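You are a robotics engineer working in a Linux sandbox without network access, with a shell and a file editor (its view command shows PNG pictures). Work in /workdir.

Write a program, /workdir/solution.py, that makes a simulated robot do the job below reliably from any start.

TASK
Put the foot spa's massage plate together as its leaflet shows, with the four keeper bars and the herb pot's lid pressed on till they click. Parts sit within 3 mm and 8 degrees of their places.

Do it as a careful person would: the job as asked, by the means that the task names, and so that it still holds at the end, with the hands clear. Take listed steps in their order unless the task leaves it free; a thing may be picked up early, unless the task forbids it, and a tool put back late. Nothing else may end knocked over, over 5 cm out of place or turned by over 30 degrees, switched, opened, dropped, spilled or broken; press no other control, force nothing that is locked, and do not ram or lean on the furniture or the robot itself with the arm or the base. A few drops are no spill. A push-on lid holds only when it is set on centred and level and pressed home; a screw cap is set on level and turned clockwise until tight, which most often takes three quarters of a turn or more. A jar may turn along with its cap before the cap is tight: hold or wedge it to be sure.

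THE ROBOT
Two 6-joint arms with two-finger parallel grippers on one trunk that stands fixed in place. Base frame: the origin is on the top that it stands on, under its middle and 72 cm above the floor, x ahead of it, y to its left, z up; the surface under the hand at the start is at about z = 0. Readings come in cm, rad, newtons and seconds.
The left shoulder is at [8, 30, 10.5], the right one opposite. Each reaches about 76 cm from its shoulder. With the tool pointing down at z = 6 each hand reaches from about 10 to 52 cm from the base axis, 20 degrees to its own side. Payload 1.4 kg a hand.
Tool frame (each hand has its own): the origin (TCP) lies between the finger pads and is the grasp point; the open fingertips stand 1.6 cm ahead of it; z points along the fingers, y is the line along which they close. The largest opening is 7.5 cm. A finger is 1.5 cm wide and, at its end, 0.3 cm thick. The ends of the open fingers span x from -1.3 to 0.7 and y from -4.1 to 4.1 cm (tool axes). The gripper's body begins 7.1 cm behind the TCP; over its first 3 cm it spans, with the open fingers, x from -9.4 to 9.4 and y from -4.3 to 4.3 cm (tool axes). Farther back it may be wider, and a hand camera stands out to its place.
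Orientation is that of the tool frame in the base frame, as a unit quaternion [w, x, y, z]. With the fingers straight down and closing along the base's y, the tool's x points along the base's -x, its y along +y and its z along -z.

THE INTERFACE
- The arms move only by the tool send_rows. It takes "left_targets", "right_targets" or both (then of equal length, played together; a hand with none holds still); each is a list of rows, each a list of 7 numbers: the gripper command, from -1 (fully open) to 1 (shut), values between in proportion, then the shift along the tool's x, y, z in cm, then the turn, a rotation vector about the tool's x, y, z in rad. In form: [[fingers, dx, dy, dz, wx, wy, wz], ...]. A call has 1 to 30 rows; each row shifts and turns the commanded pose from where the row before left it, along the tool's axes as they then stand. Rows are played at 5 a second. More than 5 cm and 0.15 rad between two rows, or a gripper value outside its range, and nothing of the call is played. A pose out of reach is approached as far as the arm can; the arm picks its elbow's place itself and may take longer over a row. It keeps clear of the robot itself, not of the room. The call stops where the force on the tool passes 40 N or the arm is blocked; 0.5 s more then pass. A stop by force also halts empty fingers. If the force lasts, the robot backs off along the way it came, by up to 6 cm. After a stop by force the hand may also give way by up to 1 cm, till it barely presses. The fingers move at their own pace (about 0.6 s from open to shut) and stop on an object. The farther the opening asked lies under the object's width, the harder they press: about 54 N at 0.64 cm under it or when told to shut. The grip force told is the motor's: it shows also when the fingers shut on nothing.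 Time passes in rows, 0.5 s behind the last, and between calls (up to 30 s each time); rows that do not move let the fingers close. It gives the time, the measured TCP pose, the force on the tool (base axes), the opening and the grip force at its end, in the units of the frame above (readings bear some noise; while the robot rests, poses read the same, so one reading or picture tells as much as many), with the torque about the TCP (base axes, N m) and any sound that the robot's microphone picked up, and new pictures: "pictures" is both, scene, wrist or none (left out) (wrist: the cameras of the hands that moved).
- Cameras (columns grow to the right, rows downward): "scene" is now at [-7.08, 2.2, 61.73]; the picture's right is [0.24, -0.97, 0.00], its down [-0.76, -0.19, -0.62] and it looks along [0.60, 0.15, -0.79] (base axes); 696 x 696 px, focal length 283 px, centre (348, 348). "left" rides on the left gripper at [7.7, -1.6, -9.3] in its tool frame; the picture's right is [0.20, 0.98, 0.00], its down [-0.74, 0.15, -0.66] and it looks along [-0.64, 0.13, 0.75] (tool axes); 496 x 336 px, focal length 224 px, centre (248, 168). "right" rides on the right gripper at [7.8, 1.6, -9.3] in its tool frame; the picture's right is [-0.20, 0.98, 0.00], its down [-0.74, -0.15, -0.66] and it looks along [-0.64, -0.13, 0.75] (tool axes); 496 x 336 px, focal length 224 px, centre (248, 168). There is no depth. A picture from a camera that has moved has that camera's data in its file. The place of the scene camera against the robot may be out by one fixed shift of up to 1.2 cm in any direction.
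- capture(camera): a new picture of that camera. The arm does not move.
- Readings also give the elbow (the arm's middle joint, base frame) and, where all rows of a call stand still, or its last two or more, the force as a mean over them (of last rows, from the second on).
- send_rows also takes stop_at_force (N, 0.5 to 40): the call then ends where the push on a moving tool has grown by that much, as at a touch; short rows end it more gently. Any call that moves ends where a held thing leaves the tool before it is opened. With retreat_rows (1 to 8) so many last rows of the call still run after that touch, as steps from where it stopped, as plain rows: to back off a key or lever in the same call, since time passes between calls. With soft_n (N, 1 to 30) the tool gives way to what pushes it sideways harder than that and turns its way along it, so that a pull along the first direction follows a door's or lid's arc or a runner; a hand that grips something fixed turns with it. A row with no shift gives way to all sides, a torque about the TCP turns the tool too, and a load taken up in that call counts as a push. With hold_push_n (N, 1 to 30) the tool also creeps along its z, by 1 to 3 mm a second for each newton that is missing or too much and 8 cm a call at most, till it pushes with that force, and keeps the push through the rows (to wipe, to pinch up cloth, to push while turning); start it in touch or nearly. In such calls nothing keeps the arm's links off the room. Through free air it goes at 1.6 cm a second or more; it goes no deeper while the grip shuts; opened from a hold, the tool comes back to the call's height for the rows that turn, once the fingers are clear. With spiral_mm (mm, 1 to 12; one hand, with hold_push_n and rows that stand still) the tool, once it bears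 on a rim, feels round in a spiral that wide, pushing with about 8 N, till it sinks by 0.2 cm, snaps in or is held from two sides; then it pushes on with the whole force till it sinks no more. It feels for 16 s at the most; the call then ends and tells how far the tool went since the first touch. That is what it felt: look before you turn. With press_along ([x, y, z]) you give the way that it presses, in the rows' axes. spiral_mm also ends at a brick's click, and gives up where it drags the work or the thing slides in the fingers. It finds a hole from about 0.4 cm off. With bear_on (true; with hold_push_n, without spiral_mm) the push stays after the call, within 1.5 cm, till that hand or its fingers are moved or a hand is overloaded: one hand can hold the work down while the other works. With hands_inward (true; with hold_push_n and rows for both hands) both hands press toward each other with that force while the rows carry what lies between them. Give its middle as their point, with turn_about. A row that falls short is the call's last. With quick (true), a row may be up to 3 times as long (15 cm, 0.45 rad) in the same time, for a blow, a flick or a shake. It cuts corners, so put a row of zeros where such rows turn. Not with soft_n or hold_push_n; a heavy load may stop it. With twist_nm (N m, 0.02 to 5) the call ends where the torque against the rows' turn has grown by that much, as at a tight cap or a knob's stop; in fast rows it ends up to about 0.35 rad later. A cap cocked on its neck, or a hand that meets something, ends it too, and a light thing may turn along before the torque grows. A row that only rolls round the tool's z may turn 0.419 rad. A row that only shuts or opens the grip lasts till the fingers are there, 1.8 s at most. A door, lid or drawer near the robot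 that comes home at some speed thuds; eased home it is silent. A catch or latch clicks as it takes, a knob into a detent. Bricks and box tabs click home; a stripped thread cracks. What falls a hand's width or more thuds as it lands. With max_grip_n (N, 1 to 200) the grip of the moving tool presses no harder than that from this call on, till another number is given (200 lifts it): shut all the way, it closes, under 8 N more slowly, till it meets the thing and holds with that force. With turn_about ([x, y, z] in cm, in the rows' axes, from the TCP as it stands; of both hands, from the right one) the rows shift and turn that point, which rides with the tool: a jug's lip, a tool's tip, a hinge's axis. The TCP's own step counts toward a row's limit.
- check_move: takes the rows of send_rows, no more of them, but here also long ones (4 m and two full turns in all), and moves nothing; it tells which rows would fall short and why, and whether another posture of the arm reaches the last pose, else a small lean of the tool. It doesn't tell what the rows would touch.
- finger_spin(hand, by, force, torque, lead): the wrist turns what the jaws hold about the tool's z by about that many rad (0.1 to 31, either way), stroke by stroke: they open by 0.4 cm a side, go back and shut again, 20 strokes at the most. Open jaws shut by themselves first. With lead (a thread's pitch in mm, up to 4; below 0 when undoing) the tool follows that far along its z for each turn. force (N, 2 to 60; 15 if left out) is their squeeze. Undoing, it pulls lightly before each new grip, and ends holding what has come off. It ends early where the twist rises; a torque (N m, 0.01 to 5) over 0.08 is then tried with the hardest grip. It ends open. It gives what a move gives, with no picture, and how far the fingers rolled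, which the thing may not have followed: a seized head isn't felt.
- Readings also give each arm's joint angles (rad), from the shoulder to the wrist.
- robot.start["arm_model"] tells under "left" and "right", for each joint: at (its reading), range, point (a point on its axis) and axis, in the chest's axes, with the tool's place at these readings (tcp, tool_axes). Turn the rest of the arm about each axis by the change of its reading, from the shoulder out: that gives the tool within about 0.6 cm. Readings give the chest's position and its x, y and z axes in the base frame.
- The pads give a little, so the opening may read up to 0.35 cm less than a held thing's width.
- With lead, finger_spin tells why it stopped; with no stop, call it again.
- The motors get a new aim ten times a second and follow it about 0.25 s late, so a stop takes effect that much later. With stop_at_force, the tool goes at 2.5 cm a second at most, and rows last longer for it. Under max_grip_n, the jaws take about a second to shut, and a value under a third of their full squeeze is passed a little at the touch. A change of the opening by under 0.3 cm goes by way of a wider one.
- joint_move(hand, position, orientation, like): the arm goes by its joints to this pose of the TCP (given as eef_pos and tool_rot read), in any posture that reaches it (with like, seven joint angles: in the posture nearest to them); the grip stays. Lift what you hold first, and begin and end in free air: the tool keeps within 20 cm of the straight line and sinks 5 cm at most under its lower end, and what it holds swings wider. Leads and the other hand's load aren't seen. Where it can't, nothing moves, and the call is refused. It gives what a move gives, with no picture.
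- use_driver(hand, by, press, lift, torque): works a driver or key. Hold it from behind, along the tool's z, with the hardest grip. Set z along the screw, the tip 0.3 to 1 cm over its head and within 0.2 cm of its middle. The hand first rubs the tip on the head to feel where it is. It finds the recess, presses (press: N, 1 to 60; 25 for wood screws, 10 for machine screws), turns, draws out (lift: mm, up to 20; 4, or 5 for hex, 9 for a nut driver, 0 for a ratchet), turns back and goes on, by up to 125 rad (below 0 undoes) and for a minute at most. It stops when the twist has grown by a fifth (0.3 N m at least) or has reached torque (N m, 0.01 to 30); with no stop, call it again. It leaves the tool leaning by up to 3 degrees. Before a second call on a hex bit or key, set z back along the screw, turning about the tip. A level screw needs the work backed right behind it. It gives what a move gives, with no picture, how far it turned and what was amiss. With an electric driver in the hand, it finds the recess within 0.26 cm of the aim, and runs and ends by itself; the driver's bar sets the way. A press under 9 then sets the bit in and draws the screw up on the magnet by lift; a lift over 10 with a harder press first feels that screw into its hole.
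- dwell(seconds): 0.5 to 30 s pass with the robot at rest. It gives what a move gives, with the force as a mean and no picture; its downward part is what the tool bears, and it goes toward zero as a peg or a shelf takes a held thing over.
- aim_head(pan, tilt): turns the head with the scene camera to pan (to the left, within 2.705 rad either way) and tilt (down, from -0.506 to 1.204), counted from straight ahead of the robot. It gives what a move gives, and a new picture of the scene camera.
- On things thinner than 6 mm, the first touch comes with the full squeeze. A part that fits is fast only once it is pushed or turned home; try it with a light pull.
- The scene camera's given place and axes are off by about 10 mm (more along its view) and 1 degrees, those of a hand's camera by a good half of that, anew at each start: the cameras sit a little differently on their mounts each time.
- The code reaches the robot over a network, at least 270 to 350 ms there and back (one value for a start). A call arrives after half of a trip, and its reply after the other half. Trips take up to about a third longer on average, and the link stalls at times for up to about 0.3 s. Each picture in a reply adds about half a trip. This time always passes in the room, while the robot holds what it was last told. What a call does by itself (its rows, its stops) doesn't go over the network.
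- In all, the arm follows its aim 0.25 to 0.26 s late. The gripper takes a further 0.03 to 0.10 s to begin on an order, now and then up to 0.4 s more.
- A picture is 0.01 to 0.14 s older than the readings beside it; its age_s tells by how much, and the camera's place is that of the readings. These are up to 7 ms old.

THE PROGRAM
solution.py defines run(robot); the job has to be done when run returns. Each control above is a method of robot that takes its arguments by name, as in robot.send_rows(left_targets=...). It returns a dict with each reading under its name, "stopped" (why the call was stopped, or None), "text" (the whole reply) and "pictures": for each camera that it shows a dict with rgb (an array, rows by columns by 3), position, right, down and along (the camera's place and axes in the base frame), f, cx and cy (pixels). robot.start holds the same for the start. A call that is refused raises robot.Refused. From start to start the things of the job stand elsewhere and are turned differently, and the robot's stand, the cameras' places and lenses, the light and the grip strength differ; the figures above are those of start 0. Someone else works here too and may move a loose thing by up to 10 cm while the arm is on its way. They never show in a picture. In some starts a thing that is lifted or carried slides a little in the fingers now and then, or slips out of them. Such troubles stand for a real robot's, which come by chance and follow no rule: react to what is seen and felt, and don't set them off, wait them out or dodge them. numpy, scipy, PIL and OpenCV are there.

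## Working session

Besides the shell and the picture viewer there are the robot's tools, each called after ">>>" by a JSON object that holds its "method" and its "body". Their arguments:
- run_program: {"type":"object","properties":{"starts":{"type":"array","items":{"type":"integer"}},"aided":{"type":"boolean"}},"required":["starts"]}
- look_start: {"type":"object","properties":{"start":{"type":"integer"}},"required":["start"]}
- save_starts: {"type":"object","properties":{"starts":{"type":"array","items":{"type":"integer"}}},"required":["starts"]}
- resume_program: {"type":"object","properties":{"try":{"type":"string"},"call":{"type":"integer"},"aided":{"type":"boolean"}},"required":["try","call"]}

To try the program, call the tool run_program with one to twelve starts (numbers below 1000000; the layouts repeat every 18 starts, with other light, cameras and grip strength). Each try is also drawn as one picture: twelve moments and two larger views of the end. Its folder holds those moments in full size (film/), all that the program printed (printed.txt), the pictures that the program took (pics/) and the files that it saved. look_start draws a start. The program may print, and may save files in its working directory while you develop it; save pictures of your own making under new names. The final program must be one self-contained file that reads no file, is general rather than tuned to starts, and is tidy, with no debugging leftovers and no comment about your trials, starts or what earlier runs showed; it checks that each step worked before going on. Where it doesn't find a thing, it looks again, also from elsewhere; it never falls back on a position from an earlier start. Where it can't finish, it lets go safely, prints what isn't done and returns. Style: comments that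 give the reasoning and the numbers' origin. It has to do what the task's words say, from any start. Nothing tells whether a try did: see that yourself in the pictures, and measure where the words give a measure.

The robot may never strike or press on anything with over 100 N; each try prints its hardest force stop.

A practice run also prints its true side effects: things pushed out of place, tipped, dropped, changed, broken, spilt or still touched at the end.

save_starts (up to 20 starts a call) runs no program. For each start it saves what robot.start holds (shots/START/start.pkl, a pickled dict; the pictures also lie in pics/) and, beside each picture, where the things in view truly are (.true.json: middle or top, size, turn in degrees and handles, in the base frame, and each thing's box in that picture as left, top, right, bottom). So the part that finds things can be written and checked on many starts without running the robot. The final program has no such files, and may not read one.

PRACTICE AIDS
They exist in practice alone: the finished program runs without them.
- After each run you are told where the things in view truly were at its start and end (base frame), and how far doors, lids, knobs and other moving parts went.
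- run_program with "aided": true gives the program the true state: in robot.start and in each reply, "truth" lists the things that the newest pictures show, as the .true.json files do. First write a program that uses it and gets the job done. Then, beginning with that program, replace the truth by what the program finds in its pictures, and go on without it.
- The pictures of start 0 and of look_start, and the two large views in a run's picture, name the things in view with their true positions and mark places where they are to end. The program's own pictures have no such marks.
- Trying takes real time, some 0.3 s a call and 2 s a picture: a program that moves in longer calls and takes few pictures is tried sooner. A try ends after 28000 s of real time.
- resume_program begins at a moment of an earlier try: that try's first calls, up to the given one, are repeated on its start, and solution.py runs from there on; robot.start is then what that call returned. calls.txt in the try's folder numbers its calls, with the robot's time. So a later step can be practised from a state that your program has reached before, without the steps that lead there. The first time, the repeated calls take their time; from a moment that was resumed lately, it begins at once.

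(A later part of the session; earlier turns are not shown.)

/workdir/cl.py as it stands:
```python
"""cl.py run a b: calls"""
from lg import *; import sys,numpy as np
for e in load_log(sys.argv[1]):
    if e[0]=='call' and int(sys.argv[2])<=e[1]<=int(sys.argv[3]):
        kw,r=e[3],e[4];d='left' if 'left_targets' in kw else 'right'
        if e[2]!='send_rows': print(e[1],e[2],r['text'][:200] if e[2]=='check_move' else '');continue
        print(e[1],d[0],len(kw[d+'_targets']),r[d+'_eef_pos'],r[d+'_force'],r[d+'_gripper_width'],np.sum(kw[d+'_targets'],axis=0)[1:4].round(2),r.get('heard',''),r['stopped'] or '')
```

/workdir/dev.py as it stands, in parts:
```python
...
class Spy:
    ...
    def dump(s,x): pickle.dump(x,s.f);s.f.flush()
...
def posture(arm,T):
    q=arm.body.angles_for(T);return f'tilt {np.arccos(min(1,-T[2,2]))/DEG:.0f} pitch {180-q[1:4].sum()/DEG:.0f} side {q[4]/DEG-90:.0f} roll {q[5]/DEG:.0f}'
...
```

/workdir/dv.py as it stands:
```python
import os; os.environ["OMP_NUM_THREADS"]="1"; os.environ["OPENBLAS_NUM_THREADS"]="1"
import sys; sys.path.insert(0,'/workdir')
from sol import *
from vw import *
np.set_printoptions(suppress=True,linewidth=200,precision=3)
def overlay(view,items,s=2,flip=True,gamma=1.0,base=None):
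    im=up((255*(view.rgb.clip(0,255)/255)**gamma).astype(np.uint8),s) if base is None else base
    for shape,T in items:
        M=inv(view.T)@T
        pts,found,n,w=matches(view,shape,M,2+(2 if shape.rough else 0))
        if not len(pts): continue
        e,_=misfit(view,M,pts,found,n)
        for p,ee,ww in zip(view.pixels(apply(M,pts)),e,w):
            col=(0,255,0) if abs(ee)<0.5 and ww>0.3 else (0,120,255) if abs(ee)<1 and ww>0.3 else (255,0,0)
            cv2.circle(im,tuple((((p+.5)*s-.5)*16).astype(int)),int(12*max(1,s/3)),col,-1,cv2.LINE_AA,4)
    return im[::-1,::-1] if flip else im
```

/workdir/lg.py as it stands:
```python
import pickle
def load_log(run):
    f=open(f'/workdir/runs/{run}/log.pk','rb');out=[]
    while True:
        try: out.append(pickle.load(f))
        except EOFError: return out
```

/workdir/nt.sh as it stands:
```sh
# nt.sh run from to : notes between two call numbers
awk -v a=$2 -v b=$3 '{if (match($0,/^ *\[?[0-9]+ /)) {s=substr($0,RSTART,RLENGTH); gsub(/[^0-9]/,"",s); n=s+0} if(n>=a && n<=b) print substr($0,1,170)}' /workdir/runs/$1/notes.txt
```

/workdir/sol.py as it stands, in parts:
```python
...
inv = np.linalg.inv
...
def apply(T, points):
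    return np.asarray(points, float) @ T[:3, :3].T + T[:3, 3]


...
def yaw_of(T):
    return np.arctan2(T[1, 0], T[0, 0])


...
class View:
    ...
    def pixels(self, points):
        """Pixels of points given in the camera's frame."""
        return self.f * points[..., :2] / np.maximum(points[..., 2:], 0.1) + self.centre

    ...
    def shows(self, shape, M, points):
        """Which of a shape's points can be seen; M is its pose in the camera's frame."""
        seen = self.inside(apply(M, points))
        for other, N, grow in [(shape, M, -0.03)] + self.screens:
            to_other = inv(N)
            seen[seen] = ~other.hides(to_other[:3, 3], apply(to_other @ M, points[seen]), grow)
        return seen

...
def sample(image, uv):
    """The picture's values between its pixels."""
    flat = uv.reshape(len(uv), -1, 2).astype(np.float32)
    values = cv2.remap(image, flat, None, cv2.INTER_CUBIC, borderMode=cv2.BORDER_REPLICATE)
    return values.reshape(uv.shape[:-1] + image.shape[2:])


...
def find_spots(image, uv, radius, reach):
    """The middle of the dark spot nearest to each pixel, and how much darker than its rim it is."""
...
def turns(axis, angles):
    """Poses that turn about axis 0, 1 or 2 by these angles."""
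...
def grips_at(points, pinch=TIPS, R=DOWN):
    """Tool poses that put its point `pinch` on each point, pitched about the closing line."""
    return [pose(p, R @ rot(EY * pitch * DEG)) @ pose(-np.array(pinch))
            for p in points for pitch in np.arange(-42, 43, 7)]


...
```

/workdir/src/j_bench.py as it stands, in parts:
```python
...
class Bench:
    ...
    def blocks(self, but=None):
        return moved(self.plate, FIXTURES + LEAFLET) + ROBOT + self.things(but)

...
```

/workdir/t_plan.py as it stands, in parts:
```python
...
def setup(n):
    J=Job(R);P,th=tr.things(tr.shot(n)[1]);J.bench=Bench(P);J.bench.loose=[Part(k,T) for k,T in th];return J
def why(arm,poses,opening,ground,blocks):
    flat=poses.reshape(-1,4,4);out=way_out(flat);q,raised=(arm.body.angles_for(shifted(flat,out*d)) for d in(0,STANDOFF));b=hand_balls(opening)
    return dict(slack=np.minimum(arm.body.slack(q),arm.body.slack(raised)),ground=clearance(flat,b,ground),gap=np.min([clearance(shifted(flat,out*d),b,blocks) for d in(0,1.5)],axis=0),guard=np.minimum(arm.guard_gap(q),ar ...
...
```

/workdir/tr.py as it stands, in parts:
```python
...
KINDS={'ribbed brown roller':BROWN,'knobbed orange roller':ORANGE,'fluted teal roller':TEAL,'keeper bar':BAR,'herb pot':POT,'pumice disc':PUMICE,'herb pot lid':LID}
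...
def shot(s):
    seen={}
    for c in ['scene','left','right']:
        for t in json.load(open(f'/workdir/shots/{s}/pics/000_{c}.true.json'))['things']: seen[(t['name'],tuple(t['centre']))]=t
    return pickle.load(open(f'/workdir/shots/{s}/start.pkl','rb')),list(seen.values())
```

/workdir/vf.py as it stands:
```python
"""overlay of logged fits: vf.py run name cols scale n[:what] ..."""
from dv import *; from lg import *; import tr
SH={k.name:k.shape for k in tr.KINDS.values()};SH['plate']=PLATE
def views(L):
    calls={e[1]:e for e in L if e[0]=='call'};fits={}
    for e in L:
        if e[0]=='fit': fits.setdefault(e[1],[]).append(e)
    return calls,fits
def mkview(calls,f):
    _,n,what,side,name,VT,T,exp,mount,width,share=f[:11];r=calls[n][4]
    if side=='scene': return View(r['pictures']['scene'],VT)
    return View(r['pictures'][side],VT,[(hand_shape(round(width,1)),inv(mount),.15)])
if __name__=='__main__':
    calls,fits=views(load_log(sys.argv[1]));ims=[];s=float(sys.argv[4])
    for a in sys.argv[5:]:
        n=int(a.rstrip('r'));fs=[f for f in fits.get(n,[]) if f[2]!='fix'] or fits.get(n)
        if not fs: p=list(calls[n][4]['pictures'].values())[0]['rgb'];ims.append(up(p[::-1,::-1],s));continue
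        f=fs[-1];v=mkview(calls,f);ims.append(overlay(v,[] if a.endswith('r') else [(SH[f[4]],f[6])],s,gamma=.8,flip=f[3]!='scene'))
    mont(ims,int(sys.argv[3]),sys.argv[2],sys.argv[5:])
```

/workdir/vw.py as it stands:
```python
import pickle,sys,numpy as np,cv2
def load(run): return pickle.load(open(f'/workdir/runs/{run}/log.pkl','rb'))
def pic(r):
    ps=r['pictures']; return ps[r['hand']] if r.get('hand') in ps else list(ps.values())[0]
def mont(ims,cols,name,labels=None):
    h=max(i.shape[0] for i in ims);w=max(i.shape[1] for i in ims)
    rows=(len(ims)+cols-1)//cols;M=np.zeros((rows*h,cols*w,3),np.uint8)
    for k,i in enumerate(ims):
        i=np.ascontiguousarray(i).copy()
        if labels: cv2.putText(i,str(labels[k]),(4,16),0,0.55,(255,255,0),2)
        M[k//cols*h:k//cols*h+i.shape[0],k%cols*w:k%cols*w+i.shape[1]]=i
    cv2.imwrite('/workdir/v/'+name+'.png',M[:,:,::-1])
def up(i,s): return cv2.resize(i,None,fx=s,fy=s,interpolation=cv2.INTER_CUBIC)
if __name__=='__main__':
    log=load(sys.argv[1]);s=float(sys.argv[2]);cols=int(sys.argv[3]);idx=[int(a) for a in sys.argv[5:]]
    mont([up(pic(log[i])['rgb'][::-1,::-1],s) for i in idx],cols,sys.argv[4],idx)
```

```bash
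cd /workdir && python3 - <<'E'
from tr import *
for n in range(18):
    st,t=shot(n)
    rl=np.array([x['centre'] for x in t if 'roller' in x['name']])
    print(n,'plate',rl[:,:2].mean(0).round(1),*[f"{x['name'].split()[-1] if 'pum' not in x['name'] else 'pum'}({x['centre'][0]},{x['centre'][1]},{x['centre'][2]} y{x['yaw']:.0f}{' t%d'%x['tilt'] if x['tilt'] else ''})" for x in t if x['name'] in KINDS and 'roller' not in x['name']])
E
cat t_plan.py; python3 cl.py 012_start1 284 284; python3 - <<'E'
from lg import *
for e in load_log('012_start1'):
    if e[0]=='call' and e[1] in (280,283,297): print(e[4]['text'])
E
```

```text
0 plate [45.4 11. ] pum(66.7,36.8,1.7 y164) pot(30.5,-12.8,2.3 y-177) bar(10.2,6.8,0.6 y-171) bar(23.9,40.4,1.3 y78 t24) bar(17.1,-13.1,1.1 y-60 t5) bar(16.0,27.6,0.6 y-29) lid(25.3,32.3,1.7 y133)
1 plate [45.4 -9. ] pum(12.0,16.1,1.7 y-127) pot(16.0,-13.4,1.4 y81) bar(32.6,-19.7,1.5 y7) bar(23.5,-8.7,1.5 y161) bar(14.9,-25.5,0.6 y11) bar(27.5,8.2,1.5 y-141) lid(10.4,-0.7,0.8 y-143)
2 plate [ 45.4 -14. ] pum(19.7,-10.7,2.2 y-98 t15) pot(31.3,2.0,2.3 y117) bar(31.7,-26.8,1.5 y-13) bar(14.1,-7.7,0.6 y-178) bar(25.5,5.5,1.5 y2) lid(15.8,-19.5,0.8 y70)
3 plate [45.4 -4. ] pum(31.2,10.9,2.6 y73) pot(32.0,-23.0,2.3 y165) bar(23.4,-0.7,1.5 y55) bar(11.1,5.2,0.6 y-172) bar(16.2,-22.2,1.1 y93 t4) bar(25.5,15.5,1.5 y2) lid(12.1,-10.4,0.8 y-9)
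4 plate [ 45.4 -14. ] pum(24.0,1.4,2.6 y50) pot(20.0,-32.1,1.9 y159 t18) bar(39.3,-44.2,0.6 y90) bar(20.8,-6.7,1.4 y93 t6) bar(32.6,-33.5,1.5 y17) bar(17.4,-21.8,1.1 y-82 t4) lid(14.2,-12.8,0.8 y139)
5 plate [40.4 -4. ] pum(41.2,26.5,2.2 y-90 t17) pot(10.5,-0.1,1.4 y-167) bar(11.7,-11.1,0.6 y-157) bar(26.5,15.5,1.5 y-2) bar(20.5,-23.5,1.5 y-3) bar(21.2,6.9,1.5 y178) lid(13.2,15.1,0.8 y28)
6 plate [45.4 -9. ] pum(19.8,-11.5,2.2 y31 t16) pot(30.2,-2.4,2.3 y-38) bar(32.8,-32.2,1.5 y-17) bar(53.3,26.4,0.6 y-109) bar(20.7,-28.8,1.2 y167 t19) bar(29.5,14.8,1.5 y-152) lid(14.6,0.4,0.8 y106)
7 plate [ 45.4 -19. ] pum(23.5,-29.3,2.6 y127) pot(31.2,-20.0,2.3 y113) bar(17.6,-13.4,1.1 y84 t5) bar(28.0,2.5,1.5 y139) bar(13.4,-0.9,0.6 y-156) lid(14.9,-20.9,0.8 y-127)
8 plate [45.4  1. ] pum(31.0,17.8,2.6 y-118) pot(24.8,-4.2,2.3 y-35) bar(31.5,-18.5,1.5 y3) bar(19.9,18.2,0.6 y-2) bar(23.4,-16.7,1.5 y176) bar(25.5,20.5,1.5 y2) lid(20.8,2.8,1.4 y12 t33)
9 plate [45.4 -9. ] pum(14.7,-19.5,1.7 y174) pot(20.0,-26.8,1.9 y-3 t18) bar(29.1,-31.6,1.5 y178) bar(15.0,2.1,0.6 y-43) bar(24.3,-32.6,1.5 y2) bar(25.9,3.6,1.5 y-163) lid(16.8,-12.6,0.8 y35)
10 plate [45.4  1. ] pum(20.2,16.3,2.3 y-25 t19) pot(32.8,-2.5,2.3 y-175) bar(18.1,-5.7,1.2 y102 t5) bar(19.5,4.8,1.2 y-60 t6) bar(20.1,-13.4,1.3 y59 t6) bar(28.5,23.5,1.5 y169) lid(14.4,-23.2,0.8 y90)
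11 plate [45.4 -9. ] pum(24.8,19.0,2.6 y104) pot(17.5,13.0,1.4 y50) bar(26.0,-34.4,1.5 y-40) bar(22.8,-7.9,1.5 y76) bar(20.7,-21.4,1.4 y128 t7) bar(19.8,1.1,1.3 y-95 t6) lid(24.1,10.5,1.7 y58)
12 plate [40.4 -4. ] pum(45.4,26.7,2.2 y156 t16) pot(19.2,4.2,2.3 y-87) bar(11.4,-8.3,0.6 y-152) bar(26.5,15.5,1.5 y-2) bar(40.0,-34.0,1.1 y-80 t20) bar(10.6,15.6,0.6 y-164) lid(28.8,-24.0,1.7 y-161)
13 plate [ 45.4 -19. ] pum(20.6,-12.7,2.4 y-81 t23) pot(16.9,-21.1,1.4 y115) bar(21.2,-34.2,1.4 y-111 t7) bar(18.4,2.3,1.1 y37 t6) bar(35.0,-42.5,1.5 y177) bar(22.9,-27.1,1.5 y82) lid(27.4,10.7,1.4 y96 t33)
14 plate [45.4  1. ] pum(16.0,-13.5,1.7 y-106) pot(25.0,-6.7,2.3 y-79) bar(31.5,-18.5,1.5 y3) bar(27.6,22.3,1.5 y171) bar(25.5,-18.5,1.5 y-3) bar(18.4,21.1,0.6 y-168 t90) lid(8.2,-8.8,0.8 y108)
15 plate [45.4 -9. ] pum(30.1,5.4,2.6 y12) pot(28.1,-19.7,2.3 y-157) bar(29.9,-30.9,1.5 y134) bar(18.8,-13.1,1.2 y92 t5) bar(14.2,-28.6,0.6 y6) bar(13.1,-3.0,0.6 y163) lid(24.7,11.6,1.7 y103)
16 plate [ 45.4 -19. ] pum(22.7,-14.0,2.6 y-1) pot(16.8,-20.6,1.4 y147) bar(13.7,-43.4,0.6 y143) bar(31.5,0.5,1.5 y-2) bar(27.9,-42.6,1.5 y169) bar(21.4,0.4,1.4 y-30 t12) lid(30.1,-24.1,1.7 y-117)
17 plate [45.4  1. ] pum(23.1,1.5,2.6 y27) pot(32.7,1.1,2.3 y-56) bar(18.4,-18.8,1.1 y145 t7) bar(31.5,20.5,1.5 y-2) bar(16.6,-5.5,1.1 y-102 t4) bar(10.7,7.7,0.6 y-169) lid(32.4,-17.4,1.7 y-121)
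from dv import *; import tr,dev,sol
S=pickle.load(open('/workdir/scenes.pkl','rb'));st0=S['011_start0'][0]
class R: start=st0
def setup(n):
    J=Job(R);P,th=tr.things(tr.shot(n)[1]);J.bench=Bench(P);J.bench.loose=[Part(k,T) for k,T in th];return J
def why(arm,poses,opening,ground,blocks):
    flat=poses.reshape(-1,4,4);out=way_out(flat);q,raised=(arm.body.angles_for(shifted(flat,out*d)) for d in(0,STANDOFF));b=hand_balls(opening)
    return dict(slack=np.minimum(arm.body.slack(q),arm.body.slack(raised)),ground=clearance(flat,b,ground),gap=np.min([clearance(shifted(flat,out*d),b,blocks) for d in(0,1.5)],axis=0),guard=np.minimum(arm.guard_gap(q),arm.guard_gap(raised)),tilt=np.arccos(np.clip(-flat[:,2,2],-1,1))/DEG)
if __name__=='__main__':
  for n in(1,2,13):
    J=setup(n);B=J.bench
    for s in B.seats[:4]: s.filled=True
    B.loose=[p for p in B.loose if p.kind not in(BROWN,ORANGE)]
    for arm in J.arms:
        print(n,B.plate[1,3],arm.side,'put');print(J.putting(arm,TEAL,TEAL.grips).round(0))
        for p in B.loose:
            if p.kind is TEAL: print(' take',dev.at(p.T),best_grips(arm,TEAL,p.T,TEAL.grips,TAKE_GAP,B.ground,B.blocks(p))[0].round(0))
  for n in(1,15):
    J=setup(n);B=J.bench;p=min([p for p in B.loose if p.kind is BAR],key=lambda p:norm(p.T[:2,3]-[14,-27]));print(n,dev.at(p.T),yaw_of(p.T)/DEG)
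    for arm in J.arms:
        g=np.array(grips_at([(x,0,z) for x in(-6,-5,-2.5,0,2.5,5,6) for z in(-.3,.1)],(0,0,1.64)));poses=(p.T@BAR.spins@g[:,None]).reshape(-1,4,4)
        w=why(arm,poses,2.3,B.ground,B.blocks(p));ok=(w['slack']>.04)&(w['ground']>.08)
        for i in sorted(np.flatnonzero(ok),key=lambda i:-min(w['gap'][i],w['guard'][i]))[:5]: print(arm.side,dev.at(poses[i]),dev.posture(arm,poses[i]),{k:round(float(v[i]),2) for k,v in w.items()})
284 check_move right hand would fall short: row 19, 23 (row 19: the arm would meet the robot's body; short by 0.7 cm and 0.0 rad; no clear posture reaches the last pose from here; it does with the tool turned by [-0
right hand would fall short: row 13, 14, 15, 16, 17, 18, 19 (row 13: the arm would meet the robot's body; short by 0.8 cm and 0.017 rad; no clear posture reaches the last pose from here; it does with the tool turned by [-0.052, 0.209, 0.157] rad about the base axes)
right hand would fall short: row 19, 22 (row 19: the arm would meet the robot's body; short by 2.6 cm and 0.017 rad; no clear posture reaches the last pose from here)
right hand would fall short: row 14 (row 14: the arm would meet the robot's body; short by 0.7 cm and 0.035 rad; another posture of the arm reaches the last pose)
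```

```bash
cd /workdir && bash nt.sh 012_start15 232 436 | grep -v settled | cut -c1-140 | awk '/fall short/{c++; if(c>2) next} !/fall short/{c=0} {print}' | head -70
```

```text
  234 lower [45.5 -3.9 4.5] tilt 15 pitch 11 side 5 roll 31 (0.2 -0.0 12.2 | -0.0 -0.2 -0.1)
    [235 t588.5] heard: snap
   lowered in 1 (-0.1 -0.1 0.3 | 0.1 -0.4 -0.1) [1.1, 0.9, 3.8] True
   240 fix r 0.80/488 (-0.5 0.0 0.1 | -0.0 -0.1 -0.1)
   240 check 0.92/103 (-0.2 0.3 0.9 | 3.6 0.1 -0.1) True
    [241 t596.3] right hand would fall short: row 20 (row 20: the arm would meet the robot's body; short by 0.5 cm and 0.0 rad; another post
    [242 t596.3] right hand would fall short: row 17, 19, 20 (row 17: the arm would meet the robot's body; short by 0.7 cm and 0.017 rad; no
    [249 t620.5] stopped: stopped in row 30 (right hand): the arm was blocked (arm near the robot's body); the commanded pose is now the mea
249 t620 >> trouble: stopped in row 30 (right hand): the arm was blocked (arm near the robot's body); the commanded pose is now the measured
249 t620 RECOVER
  253 spot pot[28.6 -19.5 2.3] lid[25.2 12.0 1.7] bar[14.9 -28.2 0.5] pumice[30.1 5.7 2.6] | missing
    [254 t629.8] right hand would fall short: row 15, 16, 17, 18, 19, 20 (row 15: the arm would meet the robot's body; short by 0.5 cm and 0
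    [255 t629.8] right hand would fall short: row 16 (row 16: the arm would meet the robot's body; short by 0.6 cm and 0.0 rad; another post
    [259 t652.2] left hand out of reach, approached as far as the arm can: row 18 (row 18: the arm would meet the robot's body; short by 0.6
   260 fix l 0.00/0 NO
   260 sight keeper bar 0.83/103 (-0.8 -1.7 0.3 | -0.2 0.0 0.8)[14.8 -28.4 0.6]
    [261 t653.3] left hand would fall short: row 2, 5 (row 2: the arm would meet the robot's body; short by 1.0 cm and 0.017 rad; no clear p
    [262 t653.3] left hand would fall short: row 2, 5 (row 2: the arm would meet the robot's body; short by 1.0 cm and 0.017 rad; no clear p
    [276 t675.0] stopped: stopped in row 15 (right hand): the arm was blocked (arm near the robot's body); the commanded pose is now the mea
276 t675 >> trouble: stopped in row 15 (right hand): the arm was blocked (arm near the robot's body); the commanded pose is now the measured
276 t675 RECOVER
  280 spot pot[28.6 -19.5 2.3] lid[25.2 12.0 1.7] bar[14.9 -28.2 0.5] pumice[30.1 5.7 2.6] | missing
    [281 t681.2] right hand would fall short: row 18 (row 18: the arm would meet the robot's body; short by 0.7 cm and 0.0 rad; another post
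    [282 t681.2] right hand would fall short: row 16, 17, 18, 19, 20 (row 16: the arm would meet the robot's body; short by 4.6 cm and 0.0 r
292 t681 >> trouble: no hand can get a grip on the keeper bar
292 t681 RECOVER
  296 spot pot[28.6 -19.5 2.3] lid[25.2 12.0 1.7] bar[14.9 -28.2 0.5] pumice[30.1 5.7 2.6] | missing
    [297 t700.2] right hand would fall short: row 16, 17, 18, 19, 20 (row 16: the arm would meet the robot's body; short by 4.6 cm and 0.0 r
    [298 t700.2] right hand would fall short: row 16 (row 16: the arm would meet the robot's body; short by 0.6 cm and 0.0 rad; no clear pos
308 t700 >> trouble: no hand can get a grip on the keeper bar
308 t700 RECOVER
  312 spot pot[28.6 -19.5 2.3] lid[25.2 12.0 1.7] bar[14.9 -28.2 0.5] pumice[30.1 5.7 2.6] | missing
    [313 t718.2] right hand would fall short: row 18 (row 18: the arm would meet the robot's body; short by 0.7 cm and 0.0 rad; another post
    [314 t718.2] right hand would fall short: row 16, 17, 18, 19, 20 (row 16: the arm would meet the robot's body; short by 4.6 cm and 0.0 r
    [321 t743.1] left hand out of reach, approached as far as the arm can: row 18 (row 18: the arm would meet the robot's body; short by 0.7
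   322 fix l 0.00/0 NO
   322 sight keeper bar 0.83/103 (-2.2 -2.0 0.2 | -0.2 -0.1 0.6)[14.7 -28.4 0.6]
    [323 t744.2] left hand would fall short: row 2, 5 (row 2: the arm would meet the robot's body; short by 0.6 cm and 0.017 rad; no clear p
    [324 t744.2] left hand would fall short: row 2, 5 (row 2: the arm would meet the robot's body; short by 0.6 cm and 0.017 rad; no clear p
   339 fix r 0.00/0 NO
   339 sight keeper bar 0.95/97 (0.7 1.1 0.0 | -0.0 0.2 -0.4)[14.7 -28.3 0.6]
    [340 t767.4] right hand would fall short: row 7 (row 7: the arm would meet the robot's body; short by 0.7 cm and 0.0 rad; another postur
    [341 t767.4] right hand would fall short: row 18, 19, 20, 21, 22 (row 18: the arm would meet the robot's body; short by 4.6 cm and 0.0 r
363 t767 >> trouble: no hand can get a grip on the keeper bar
363 t767 RECOVER
    [365 t787.9] right hand out of reach, approached as far as the arm can: row 5 (row 5: joint 4 at its end (1 is at the shoulder); short b
  367 spot pot[28.6 -19.5 2.3] lid[25.2 12.0 1.7] bar[14.9 -28.2 0.5] pumice[30.1 5.7 2.6] | missing
    [368 t791.8] right hand would fall short: row 16, 17, 18, 19, 20 (row 16: the arm would meet the robot's body; short by 4.6 cm and 0.0 r
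    [369 t791.8] right hand would fall short: row 18 (row 18: the arm would meet the robot's body; short by 0.6 cm and 0.0 rad; another post
    [373 t815.8] left hand out of reach, approached as far as the arm can: row 18 (row 18: the arm would meet the robot's body; short by 0.4
   374 fix l 0.00/0 NO
   374 sight keeper bar 0.87/103 (-1.6 -1.6 0.1 | -0.1 -0.0 0.6)[14.7 -28.4 0.6]
    [375 t816.9] left hand would fall short: row 2, 5, 8 (row 2: the arm would meet the robot's body; short by 0.5 cm and 0.122 rad; no clea
    [376 t816.9] left hand would fall short: row 2, 5, 8 (row 2: the arm would meet the robot's body; short by 0.5 cm and 0.122 rad; no clea
   391 fix r 0.00/0 NO
   391 sight keeper bar 0.94/66 (0.2 1.1 0.3 | -0.2 -0.3 0.0)[14.7 -28.3 0.6]
    [392 t840.9] right hand would fall short: row 7 (row 7: the arm would meet the robot's body; short by 0.7 cm and 0.0 rad; no clear postu
    [393 t840.9] right hand would fall short: row 3, 4, 5, 6, 7, 8, 9, 10, 11, 12, 13, 14, 15, 16, 17, 18, 19, 20 (row 3: the arm would meet
415 t841 >> trouble: no hand can get a grip on the keeper bar
415 t841 RECOVER
  419 spot pot[28.6 -19.5 2.3] lid[25.2 12.0 1.7] bar[14.9 -28.2 0.5] pumice[30.1 5.7 2.6] | missing
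    [420 t864.3] right hand would fall short: row 16 (row 16: the arm would meet the robot's body; short by 0.6 cm and 0.0 rad; another post
    [421 t864.3] right hand would fall short: row 16, 17, 18, 19, 20 (row 16: the arm would meet the robot's body; short by 4.6 cm and 0.0 r
   426 fix l 0.00/0 NO
   426 sight keeper bar 0.41/80 NO
426 t889 >> trouble: the keeper bar is not where it was seen
426 t889 RECOVER
  431 spot pot[28.6 -19.5 2.3] lid[25.2 12.0 1.7] pumice[30.1 5.7 2.6] | missing keeper bar
431 t905 SEARCH
    [432 t913.6] left hand out of reach, approached as far as the arm can: row 10 (row 10: the arm would meet the robot's body; short by 1.1
```

```bash
cd /workdir && cat > t_near.py <<'E'
from t_plan import *
for n in(1,15,16,14):
    J=setup(n);B=J.bench;p=min([p for p in B.loose if p.kind is (LID if n==14 else BAR)],key=lambda p:norm(p.T[:2,3]-[10,-27]));print(n,dev.at(p.T),yaw_of(p.T)/DEG)
    if n==14: continue
    for arm in J.arms:
      for roll in(0,-12,12,-22,22,-32,32):
        g=np.array(grips_at([(x,0,z) for x in(-6.3,-2.5,0,2.5,6.3) for z in(-.3,-.1,.1,.25)],(0,0,1.64)));poses=(p.T@turns(0,roll*DEG)@BAR.spins@g[:,None]).reshape(-1,4,4)
        w=why(arm,poses,2.3,B.ground,B.blocks(p));ok=(w['slack']>.04)&(w['ground']>.05)&(w['gap']>0)
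        for i in sorted(np.flatnonzero(ok),key=lambda i:-min(w['guard'][i],w['slack'][i]*20))[:1]: print(arm.side,roll,dev.at(poses[i]),dev.posture(arm,poses[i]),{k:round(float(v[i]),2) for k,v in w.items()})
print(J.arms[1].body.limits)
E
python3 t_near.py
```

```text
1 [14.9 -25.5 0.6] 101.0
left 0 [13.5 -18.2 2.1] tilt 42 pitch 42 side -2 roll -2 {'slack': 1.23, 'ground': 0.48, 'gap': 0.7, 'guard': 0.19, 'tilt': 42.0}
left -12 [13.2 -18.3 2.0] tilt 43 pitch 42 side -14 roll 2 {'slack': 1.24, 'ground': 0.18, 'gap': 1.16, 'guard': -1.08, 'tilt': 43.37}
left 12 [13.8 -18.2 2.0] tilt 43 pitch 42 side 10 roll -6 {'slack': 1.22, 'ground': 0.18, 'gap': 0.2, 'guard': 1.48, 'tilt': 43.37}
left 22 [15.0 -22.3 2.3] tilt 30 pitch 20 side 23 roll -2 {'slack': 0.21, 'ground': 0.1, 'gap': 2.65, 'guard': 2.11, 'tilt': 30.05}
right 0 [16.3 -32.8 2.1] tilt 42 pitch -39 side -17 roll 20 {'slack': 0.16, 'ground': 0.37, 'gap': 2.21, 'guard': 1.19, 'tilt': 42.0}
right -12 [13.2 -18.8 2.3] tilt 24 pitch -17 side 17 roll -13 {'slack': 0.27, 'ground': 0.34, 'gap': 0.09, 'guard': 0.09, 'tilt': 24.05}
right 12 [16.6 -32.5 2.2] tilt 37 pitch -35 side -11 roll 35 {'slack': 0.15, 'ground': 0.21, 'gap': 3.0, 'guard': 2.3, 'tilt': 36.75}
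right -22 [12.9 -18.7 2.2] tilt 35 pitch -26 side 25 roll 0 {'slack': 0.23, 'ground': 0.05, 'gap': 0.15, 'guard': -0.74, 'tilt': 35.05}
right 22 [16.9 -32.1 2.3] tilt 30 pitch -30 side -2 roll 51 {'slack': 0.14, 'ground': 0.12, 'gap': 3.0, 'guard': 2.55, 'tilt': 30.05}
15 [14.2 -28.6 0.6] 96.0
left 0 [13.4 -21.2 2.1] tilt 42 pitch 42 side 2 roll 2 {'slack': 1.18, 'ground': 0.48, 'gap': 0.78, 'guard': -1.17, 'tilt': 42.0}
left 12 [13.8 -21.7 2.3] tilt 24 pitch 20 side 14 roll 2 {'slack': 0.28, 'ground': 0.35, 'gap': 0.47, 'guard': 0.55, 'tilt': 24.05}
left 22 [14.1 -21.7 2.3] tilt 30 pitch 19 side 24 roll 2 {'slack': 0.19, 'ground': 0.1, 'gap': 2.17, 'guard': 1.25, 'tilt': 30.05}
right 0 [15.0 -36.0 2.1] tilt 42 pitch -40 side -14 roll 16 {'slack': 0.13, 'ground': 0.37, 'gap': 2.7, 'guard': 0.29, 'tilt': 42.0}
right -12 [13.1 -21.4 2.2] tilt 37 pitch -32 side 18 roll -6 {'slack': 0.18, 'ground': 0.21, 'gap': 0.48, 'guard': -1.08, 'tilt': 36.75}
right 12 [15.3 -35.2 2.4] tilt 18 pitch -18 side 0 roll 41 {'slack': 0.21, 'ground': 0.41, 'gap': 1.82, 'guard': 1.35, 'tilt': 18.36}
right 22 [15.6 -35.2 2.3] tilt 26 pitch -25 side 5 roll 49 {'slack': 0.16, 'ground': 0.19, 'gap': 3.0, 'guard': 2.53, 'tilt': 25.89}
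16 [13.7 -43.4 0.6] -127.00000000000001
right 0 [11.7 -46.0 1.9] tilt 28 pitch -24 side -15 roll 31 {'slack': 0.23, 'ground': 0.2, 'gap': 3.0, 'guard': 3.0, 'tilt': 28.0}
right -12 [12.5 -45.6 2.1] tilt 12 pitch -10 side 7 roll 55 {'slack': 0.3, 'ground': 0.2, 'gap': 3.0, 'guard': 3.0, 'tilt': 12.0}
right 12 [9.7 -48.2 2.1] tilt 12 pitch 6 side -10 roll 32 {'slack': 0.53, 'ground': 0.2, 'gap': 2.9, 'guard': 3.0, 'tilt': 12.0}
right -22 [18.0 -38.8 2.2] tilt 22 pitch -22 side 4 roll 80 {'slack': 0.16, 'ground': 0.14, 'gap': 3.0, 'guard': 3.0, 'tilt': 22.0}
right 22 [8.9 -48.7 2.2] tilt 35 pitch -22 side -28 roll 8 {'slack': 0.27, 'ground': 0.05, 'gap': 3.0, 'guard': 3.0, 'tilt': 35.05}
14 [8.2 -8.8 0.8] -162.00000000000003
[[-2.583  3.019]
 [-1.536  2.059]
 [ 0.39   3.054]
 [-1.536  1.536]
 [ 0.035  3.107]
 [-2.059  2.059]]
```

```bash
cd /workdir && bash nt.sh 012_start14 255 420 | grep -v -e settled -e ' fix ' | cut -c1-130 | head -70
```

```text
   258 check 0.98/95 (0.7 -0.3 -0.0 | -5.4 -0.1 0.1) True
   262 sight keeper bar 0.93/103 (-2.7 2.3 3.0 | 2.0 -10.8 0.1)[17.9 21.4 0.9] NOT UPRIGHT
   265 sight keeper bar 0.80/64 (1.7 -3.7 -3.7 | -2.0 11.3 -0.1)[18.1 21.0 0.5] NOT UPRIGHT
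266 t632 TAKE keeper bar left [18.1 21.0 0.5] tilt 1 pitch 1 side -0 roll 28
   width 1.11
271 t644 SET_DOWN
   283 sight keeper bar 0.41/103 NO
283 t677 >> trouble: the keeper bar is not where it was seen
283 t677 RECOVER
  287 spot pot[24.6 -6.9 2.3] lid[7.7 -9.1 0.8] bar[27.6 20.3 1.5] pumice[15.2 -13.7 1.7] | missing
   290 sight keeper bar 0.95/78 (-6.2 -1.4 1.5 | 5.1 0.2 -0.7)[27.0 20.2 1.6] NOT UPRIGHT
291 t699 TAKE keeper bar left [27.0 20.2 1.6] tilt 5 pitch -0 side -6 roll -32
   width 1.05
296 t713 SET_DOWN
   310 sight keeper bar 0.90/103 (-3.2 -7.9 -4.0 | 4.6 -2.9 0.5)[25.1 -12.1 1.1] NOT UPRIGHT
   313 sight keeper bar 0.93/103 (5.1 1.4 -1.0 | -4.9 2.2 0.1)[25.6 -11.9 0.9] NOT UPRIGHT
314 t755 TAKE keeper bar left [25.6 -11.9 0.9] tilt 8 pitch 5 side -8 roll -69
   width 1.05
319 t769 SET_DOWN
   330 sight keeper bar 0.92/103 (-0.0 -2.5 -0.3 | 7.6 -5.0 -0.4)[25.6 0.5 1.4] NOT UPRIGHT
331 t792 TAKE keeper bar left [25.6 0.5 1.4] tilt 9 pitch -3 side -8 roll -62
   width 1.05
336 t806 SET_DOWN
   348 sight keeper bar 0.89/103 (0.9 -9.5 -2.3 | 6.1 -5.9 -2.2)[25.7 3.8 1.2] NOT UPRIGHT
   351 sight keeper bar 0.87/56 (-4.1 1.7 -2.2 | -6.4 6.1 0.4)[25.3 3.9 1.0] NOT UPRIGHT
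   354 sight keeper bar 0.95/103 (-7.1 -1.5 5.6 | 7.7 -1.4 -0.2)[24.6 3.8 1.6] NOT UPRIGHT
355 t843 TAKE keeper bar left [24.6 3.8 1.6] tilt 7 pitch -4 side -5 roll -57
   width 1.06
360 t856 SET_DOWN
   371 sight keeper bar 0.99/103 (6.7 8.2 -1.0 | -0.4 -0.2 -0.8)[26.3 5.5 1.4]
372 t879 TAKE keeper bar left [26.3 5.5 1.4] tilt 7 pitch 6 side -6 roll -49
   width 1.1
   379 hand 1.00/41 (0.4 -0.1 0.1 | 0.1 0.7 0.0)
   383 hand 0.96/41 (0.0 -0.0 -0.1 | 0.6 -0.0 -0.3)
  387 lower [44.7 5.0 4.5] tilt 8 pitch 7 side -6 roll -32 (0.1 0.4 12.9 | 0.1 -0.1 -0.2)
   lowered in 5 (-0.7 -0.1 -4.8 | -0.1 -0.5 -0.2) [1.7, 0.9, 20.7] FAILED
392 t924 >> the keeper bar did not go in; lifting it for another try
   395 hand 1.00/41 (0.0 -0.0 -0.0 | 0.0 0.6 -0.1)
   398 hand 0.97/41 (-0.0 -0.0 -0.0 | -0.2 -0.0 0.1)
  399 lower [44.7 5.0 4.4] tilt 8 pitch 8 side -6 roll -32 (-0.2 -0.5 12.6 | 0.1 0.0 -0.2)
   lowered in 5 (-0.8 0.5 -4.2 | -0.5 -0.5 0.0) [1.0, -0.6, 20.7] FAILED
404 t948 >> the keeper bar did not go in; lifting it for another try
   407 hand 0.99/41 (0.0 0.0 -0.0 | -0.1 0.5 -0.0)
   412 hand 0.94/41 (0.0 -0.0 0.0 | -0.0 0.0 0.0)
  413 lower [44.7 5.0 4.4] tilt 9 pitch 8 side -6 roll -32 (-0.2 -0.4 12.3 | 0.1 0.1 -0.2)
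   lowered in 5 (-0.2 1.2 -3.7 | -0.2 -0.7 0.0) [-0.6, -0.9, 22.4] FAILED
418 t975 >> the keeper bar did not go in; lifting it for another try
419 t979 SET_DOWN
```

```bash
cd /workdir && cat dv.py | head -40; cat > crop.py <<'E'
"""crop.py name cols scale hw hh run:n[r] ... : crops about the logged fit"""
from vf import *
cols,s,hw,hh=int(sys.argv[2]),float(sys.argv[3]),int(sys.argv[4]),int(sys.argv[5]);ims=[];C={}
for a in sys.argv[6:]:
    run,n=a.split(':');raw=n.endswith('r');n=int(n.rstrip('r'))
    if run not in C: C.clear();C[run]=views(load_log(run))
    calls,fits=C[run];f=[f for f in fits[n] if f[2]!='fix'][-1];v=mkview(calls,f)
    u,w=v.pixels(apply(inv(v.T),f[6][:3,3]));u=495-u;w=335-w
    im=overlay(v,[] if raw else [(SH[f[4]],f[6])],s,gamma=.7);im=cv2.copyMakeBorder(im,600,600,600,600,0)
    x,y=int(s*(u-hw))+600,int(s*(w-hh))+600;ims.append(im[y:y+int(2*s*hh),x:x+int(2*s*hw)])
mont(ims,cols,sys.argv[1],[a.split(':')[1] for a in sys.argv[6:]])
E
python3 crop.py a 7 2.2 45 110 012_start14:258r 012_start14:265r 012_start14:290r 012_start14:313r 012_start14:330r 012_start14:354r 012_start14:371r
```

```text
import os; os.environ["OMP_NUM_THREADS"]="1"; os.environ["OPENBLAS_NUM_THREADS"]="1"
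import sys; sys.path.insert(0,'/workdir')
from sol import *
from vw import *
np.set_printoptions(suppress=True,linewidth=200,precision=3)
def overlay(view,items,s=2,flip=True,gamma=1.0,base=None):
    im=up((255*(view.rgb.clip(0,255)/255)**gamma).astype(np.uint8),s) if base is None else base
    for shape,T in items:
        M=inv(view.T)@T
        pts,found,n,w=matches(view,shape,M,2+(2 if shape.rough else 0))
        if not len(pts): continue
        e,_=misfit(view,M,pts,found,n)
        for p,ee,ww in zip(view.pixels(apply(M,pts)),e,w):
            col=(0,255,0) if abs(ee)<0.5 and ww>0.3 else (0,120,255) if abs(ee)<1 and ww>0.3 else (255,0,0)
            cv2.circle(im,tuple((((p+.5)*s-.5)*16).astype(int)),int(12*max(1,s/3)),col,-1,cv2.LINE_AA,4)
    return im[::-1,::-1] if flip else im
```

View /workdir/v/a.png

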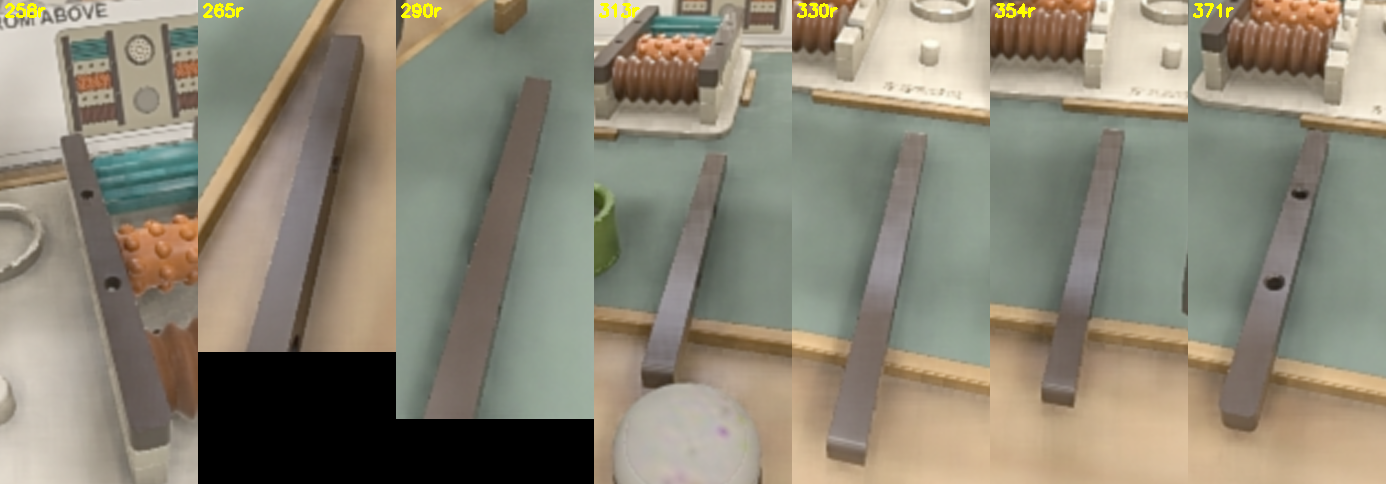

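```bash
cd /workdir && python3 cl.py 012_start14 296 307; python3 - <<'E'
from vf import *
L=load_log('012_start14')
from scipy.spatial.transform import Rotation as Ro
for e in L:
    if e[0]=='call' and 260<=e[1]<=372 and e[4].get('truth'):
        r=e[4];w,x,y,z=r['left_tool_rot'];R=Ro.from_quat([x,y,z,w]).as_matrix()
        b=[t for t in r['truth'] if t['name']=='keeper bar' and t['centre'][0]<38]
        if b: print(e[1],r['left_eef_pos'],'z',R[:,2].round(2),'y',R[:,1].round(2),[(t['centre'],t['yaw'],t['tilt']) for t in b])
E
ls runs/012_start14/film | head -20
```

```text
296 l 8 [33.56, 22.12, 7.25] [-0.3, 0.2, -2.1] 1.05 [-0.3   0.41 -4.52]  
297 l 30 [25.92, -5.53, 16.19] [-0.2, -1.5, 2.1] 1.05 [-25.98  -1.5   -0.3 ]  
298 l 10 [19.82, -10.06, 6.72] [0.6, 0.4, 2.1] 1.05 [-7.08 -7.32  7.64]  
299 l 1 [19.82, -10.12, 6.76] [0.0, -0.1, 2.0] 1.05 [0. 0. 0.]  
300 l 8 [19.92, -10.21, 4.13] [0.0, 0.3, 1.5] 1.05 [-0.07 -2.21  1.35]  
301 l 7 [20.03, -10.59, 4.27] [-0.7, 0.0, 1.9] 1.05 [0.04 0.4  0.2 ]  
302 l 5 [19.95, -10.79, 3.69] [-0.5, 0.6, 3.3] 1.05 [-0.11 -0.76  0.45]  
303 l 3 [19.91, -10.9, 3.74] [0.1, 0.2, 1.7] 1.05 [0.01 0.36 0.01]  
304 l 4 [19.86, -10.91, 3.78] [-0.3, 0.9, -0.1] 1.72 [ 0.  0. -0.]  
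305 l 5 [20.02, -9.63, 4.96] [1.0, -2.0, -1.8] 1.72 [ 0.08  0.04 -1.74]  
306 l 4 [20.17, -7.33, 6.45] [0.3, -3.3, -1.9] 7.5 [ 0.14  0.07 -2.74]  
307 check_move every row is in reach
00_0s.png
01_51s.png
02_106s.png
03_154s.png
04_255s.png
05_405s.png
06_628s.png
07_806s.png
08_996s.png
09_1138s.png
10_1404s.png
11_1694s.pngTraceback (most recent call last):
  File "<stdin>", line 6, in <module>
KeyError: 'left_tool_rot'
```

```bash
cd /workdir && python3 - <<'E'
from vf import *
L=load_log('012_start14')
from scipy.spatial.transform import Rotation as Ro
ims=[];lab=[]
for e in L:
    if e[0]=='call' and 260<=e[1]<=372 and e[4].get('truth') and 'left_tool_rot' in e[4]:
        r=e[4];w,x,y,z=r['left_tool_rot'];R=Ro.from_quat([x,y,z,w]).as_matrix()
        b=[t for t in r['truth'] if t['name']=='keeper bar' and t['centre'][0]<38]
        if b and r.get('pictures'):
            print(e[1],r['left_eef_pos'],'z',R[:,2].round(2),'y',R[:,1].round(2),[(t['centre'],t['yaw'],t['tilt']) for t in b])
            if abs(R[2,1])>.5: ims.append(up(r['pictures']['left']['rgb'][::-1,::-1],.9));lab.append(str(e[1]))
mont(ims,3,'a',lab)
E
```

```text
262 [17.64, 23.9, 6.94] z [ 0.04 -0.11 -0.99] y [0.97 0.23 0.02] [([18.4, 21.1, 0.6], -168.0, 90)]
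265 [18.14, 14.77, 7.32] z [ 0.2   0.01 -0.98] y [0.96 0.21 0.19] [([18.4, 21.1, 0.6], -168.0, 90)]
273 [29.24, 23.55, 5.85] z [ 0.19 -0.81 -0.55] y [-0.25  0.51 -0.83] [([27.6, 21.8, 5.8], -76.0, 34)]
283 [25.76, 19.42, 7.74] z [ 0.12  0.06 -0.99] y [-0.49  0.87 -0.01] [([27.8, 20.6, 1.5], 133.0, 90)]
290 [29.79, 21.19, 8.1] z [ 0.24  0.08 -0.97] y [-0.31  0.95 -0.  ] [([27.8, 20.6, 1.5], 133.0, 90)]
299 [19.82, -10.12, 6.76] z [ 0.03 -0.85 -0.53] y [ 0.02 -0.53  0.85] [([25.9, -10.3, 4.7], -87.0, 142)]
310 [23.1, -11.49, 7.95] z [ 0.13 -0.02 -0.99] y [ 0.01  1.   -0.02] [([26.0, -11.9, 1.5], -43.0, 90)]
313 [19.4, -13.19, 7.78] z [ 0.18  0.04 -0.98] y [-0.    1.    0.04] [([26.0, -11.9, 1.5], -43.0, 90)]
321 [20.06, 1.74, 6.5] z [ 0.15 -0.83 -0.54] y [-0.01  0.55 -0.84] [([25.6, 1.5, 5.3], -90.0, 146)]
330 [23.35, 0.52, 8.07] z [ 0.13 -0.02 -0.99] y [ 0.01  1.   -0.02] [([25.7, 0.7, 1.5], -3.0, 90)]
338 [20.22, 5.83, 5.77] z [ 0.02 -0.83 -0.55] y [-0.    0.55 -0.83] [([25.7, 5.5, 4.7], -96.0, 145)]
348 [23.53, 4.56, 7.99] z [ 0.13 -0.01 -0.99] y [ 0.01  1.   -0.01] [([25.7, 4.0, 1.5], -4.0, 90)]
351 [32.3, 2.56, 8.06] z [ 0.13  0.09 -0.99] y [0.03 1.   0.09] [([25.7, 4.0, 1.5], -4.0, 90)]
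354 [19.98, 3.98, 7.33] z [ 0.02 -0.01 -1.  ] y [ 0.04  1.   -0.01] [([25.7, 4.0, 1.5], -4.0, 90)]
362 [20.23, 5.8, 5.79] z [ 0.02 -0.83 -0.55] y [-0.01  0.55 -0.83] [([26.6, 5.4, 4.8], -91.0, 145)]
371 [23.41, 4.6, 8.02] z [ 0.13 -0.01 -0.99] y [ 0.01  1.   -0.01] [([26.9, 5.8, 1.5], -91.0, 180)]
```

View /workdir/v/a.png

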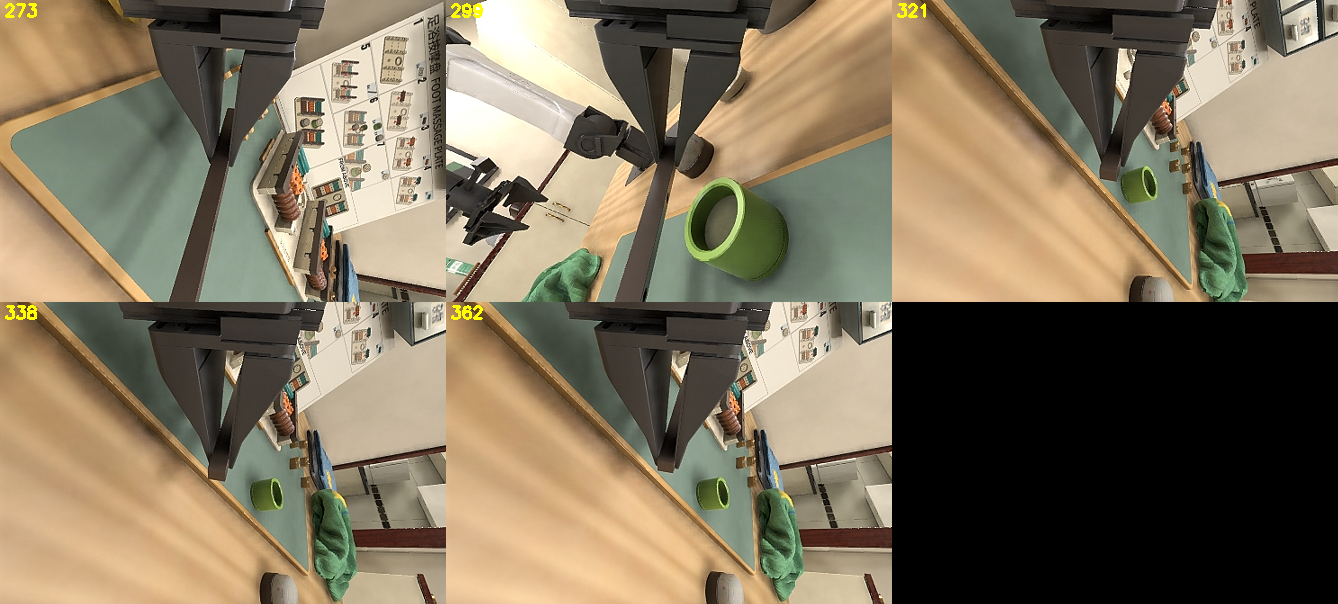

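```bash
cd /workdir && grep -n -A12 SEARCH runs/012_start16/notes.txt | cut -c1-150 | head -24; grep -n -A14 SEARCH runs/012_start0/notes.txt | cut -c1-150| head -24; cat > t_holes.py <<'E'
from vf import *
import glob
rs=np.array([0,.12,.2,.26,.32,.38,.44,.5]);a=np.arange(16)*np.pi/8;P=[]
for run in ['012_start14','012_start0','012_start5','012_start13','012_start15']:
    calls,fits=views(load_log(run))
    for n,fs in fits.items():
        for f in fs:
            if f[2]=='sight' and f[4]=='keeper bar' and f[10]>.75:
                v=mkview(calls,f);M=inv(v.T)@f[6];pts=apply(M,BAR.shape.spots[:,:3]);uv=v.pixels(pts)
                found,depth=find_spots(v.rgb,uv,.85*v.f*.28/pts[:,2],2);ok=v.shows(BAR.shape,M,BAR.shape.spots[:,:3])&(depth>.06)
                for i in np.flatnonzero(ok):
                    g=BAR.shape.spots[i,:3]+rs[:,None,None]*np.c_[np.cos(a),np.sin(a),0*a]
                    p=np.log(sample(v.rgb,v.pixels(apply(M,g))+found[i]-uv[i]).mean(2)+10).mean(1);p-=p[-1]
                    x,y=np.mgrid[-.8:.8:48j,-.8:.8:48j];im=sample(v.rgb,v.pixels(apply(M,BAR.shape.spots[i,:3]+np.dstack([x,y,0*x])))+found[i]-uv[i])
                    P.append((run[9:]+':'+str(n),p,im,pts[i,2]))
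    del calls
pickle.dump(P,open('holes.pkl','wb'))
mont([up((255*(p[2].clip(0,255)/255)**.7).astype(np.uint8),1.7) for p in P],14,'a',[p[0] for p in P])
E
python3 t_holes.py
```

```text
166:248 t594 SEARCH
167-   251 fix l 0.00/0 NO
168-  251 spot | missing keeper bar
169-   253 fix l 0.83/266 (1.2 -0.7 2.0 | 0.1 -0.1 0.1)
170-  253 spot bar[31.4 -45.8 1.4] | missing
171-   257 fix r 0.86/166 (0.3 0.1 -0.7 | 0.1 -0.0 -0.1)
172-   257 sight keeper bar 0.66/103 (5.6 -20.1 42.0 | -16.7 5.8 -0.7)[32.0 -47.8 5.7] NOT UPRIGHT
173-   260 fix r 0.83/95 (0.2 0.3 -0.2 | -0.0 -0.0 -0.0)
174-   260 sight keeper bar 0.61/103 (23.1 -9.8 -27.6 | 19.8 -11.2 3.8)[34.3 -48.8 2.9] NOT UPRIGHT
175-   263 fix r 0.85/146 (-0.1 0.6 -0.2 | 0.1 -0.0 0.1)
176-   263 sight keeper bar 0.67/103 (4.7 -6.6 -8.9 | 22.9 2.5 -0.2)[34.8 -49.4 2.0] NOT UPRIGHT
177-264 t638 TAKE keeper bar right [34.8 -49.4 2.0] tilt 28 pitch -15 side -24 roll -49
178-   settled in 2 (-0.3 -0.1 -0.2 | -0.0 0.4 0.1)
241:373 t866 SEARCH
242-   376 fix r 0.00/0 NO
243-  376 spot pumice[13.5 -36.0 1.7] | missing
244-   379 fix r 0.00/0 NO
245-   379 sight pumice disc 0.10/91 NO
246-379 t885 >> trouble: the pumice disc is not where it was seen
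247-379 t885 RECOVER
248-  383 spot lid[24.2 33.7 1.7] | missing pumice disc
249:383 t893 SEARCH
250-   385 fix r 0.00/0 NO
251-  385 spot | missing pumice disc
252-   387 fix r 0.84/429 (-0.2 -0.3 -1.3 | 0.1 0.0 -0.1)
253-  387 spot | missing pumice disc
254-   390 fix l 0.83/512 (1.0 1.0 -0.6 | 0.2 0.0 -0.0)
255-  390 spot pumice[68.7 39.6 1.7] | missing
256-390 t915 >> trouble: no hand can get a grip on the pumice disc
257-390 t915 RECOVER
258-  394 spot lid[24.2 33.7 1.7] | missing pumice disc
259-394 t924 >> trouble: no hand can get a grip on the pumice disc
260-394 t924 RECOVER
261-  395 spot lid[24.2 33.7 1.7] | missing pumice disc
262-395 t924 >> trouble: no hand can get a grip on the pumice disc
263-395 t924 RECOVER
```

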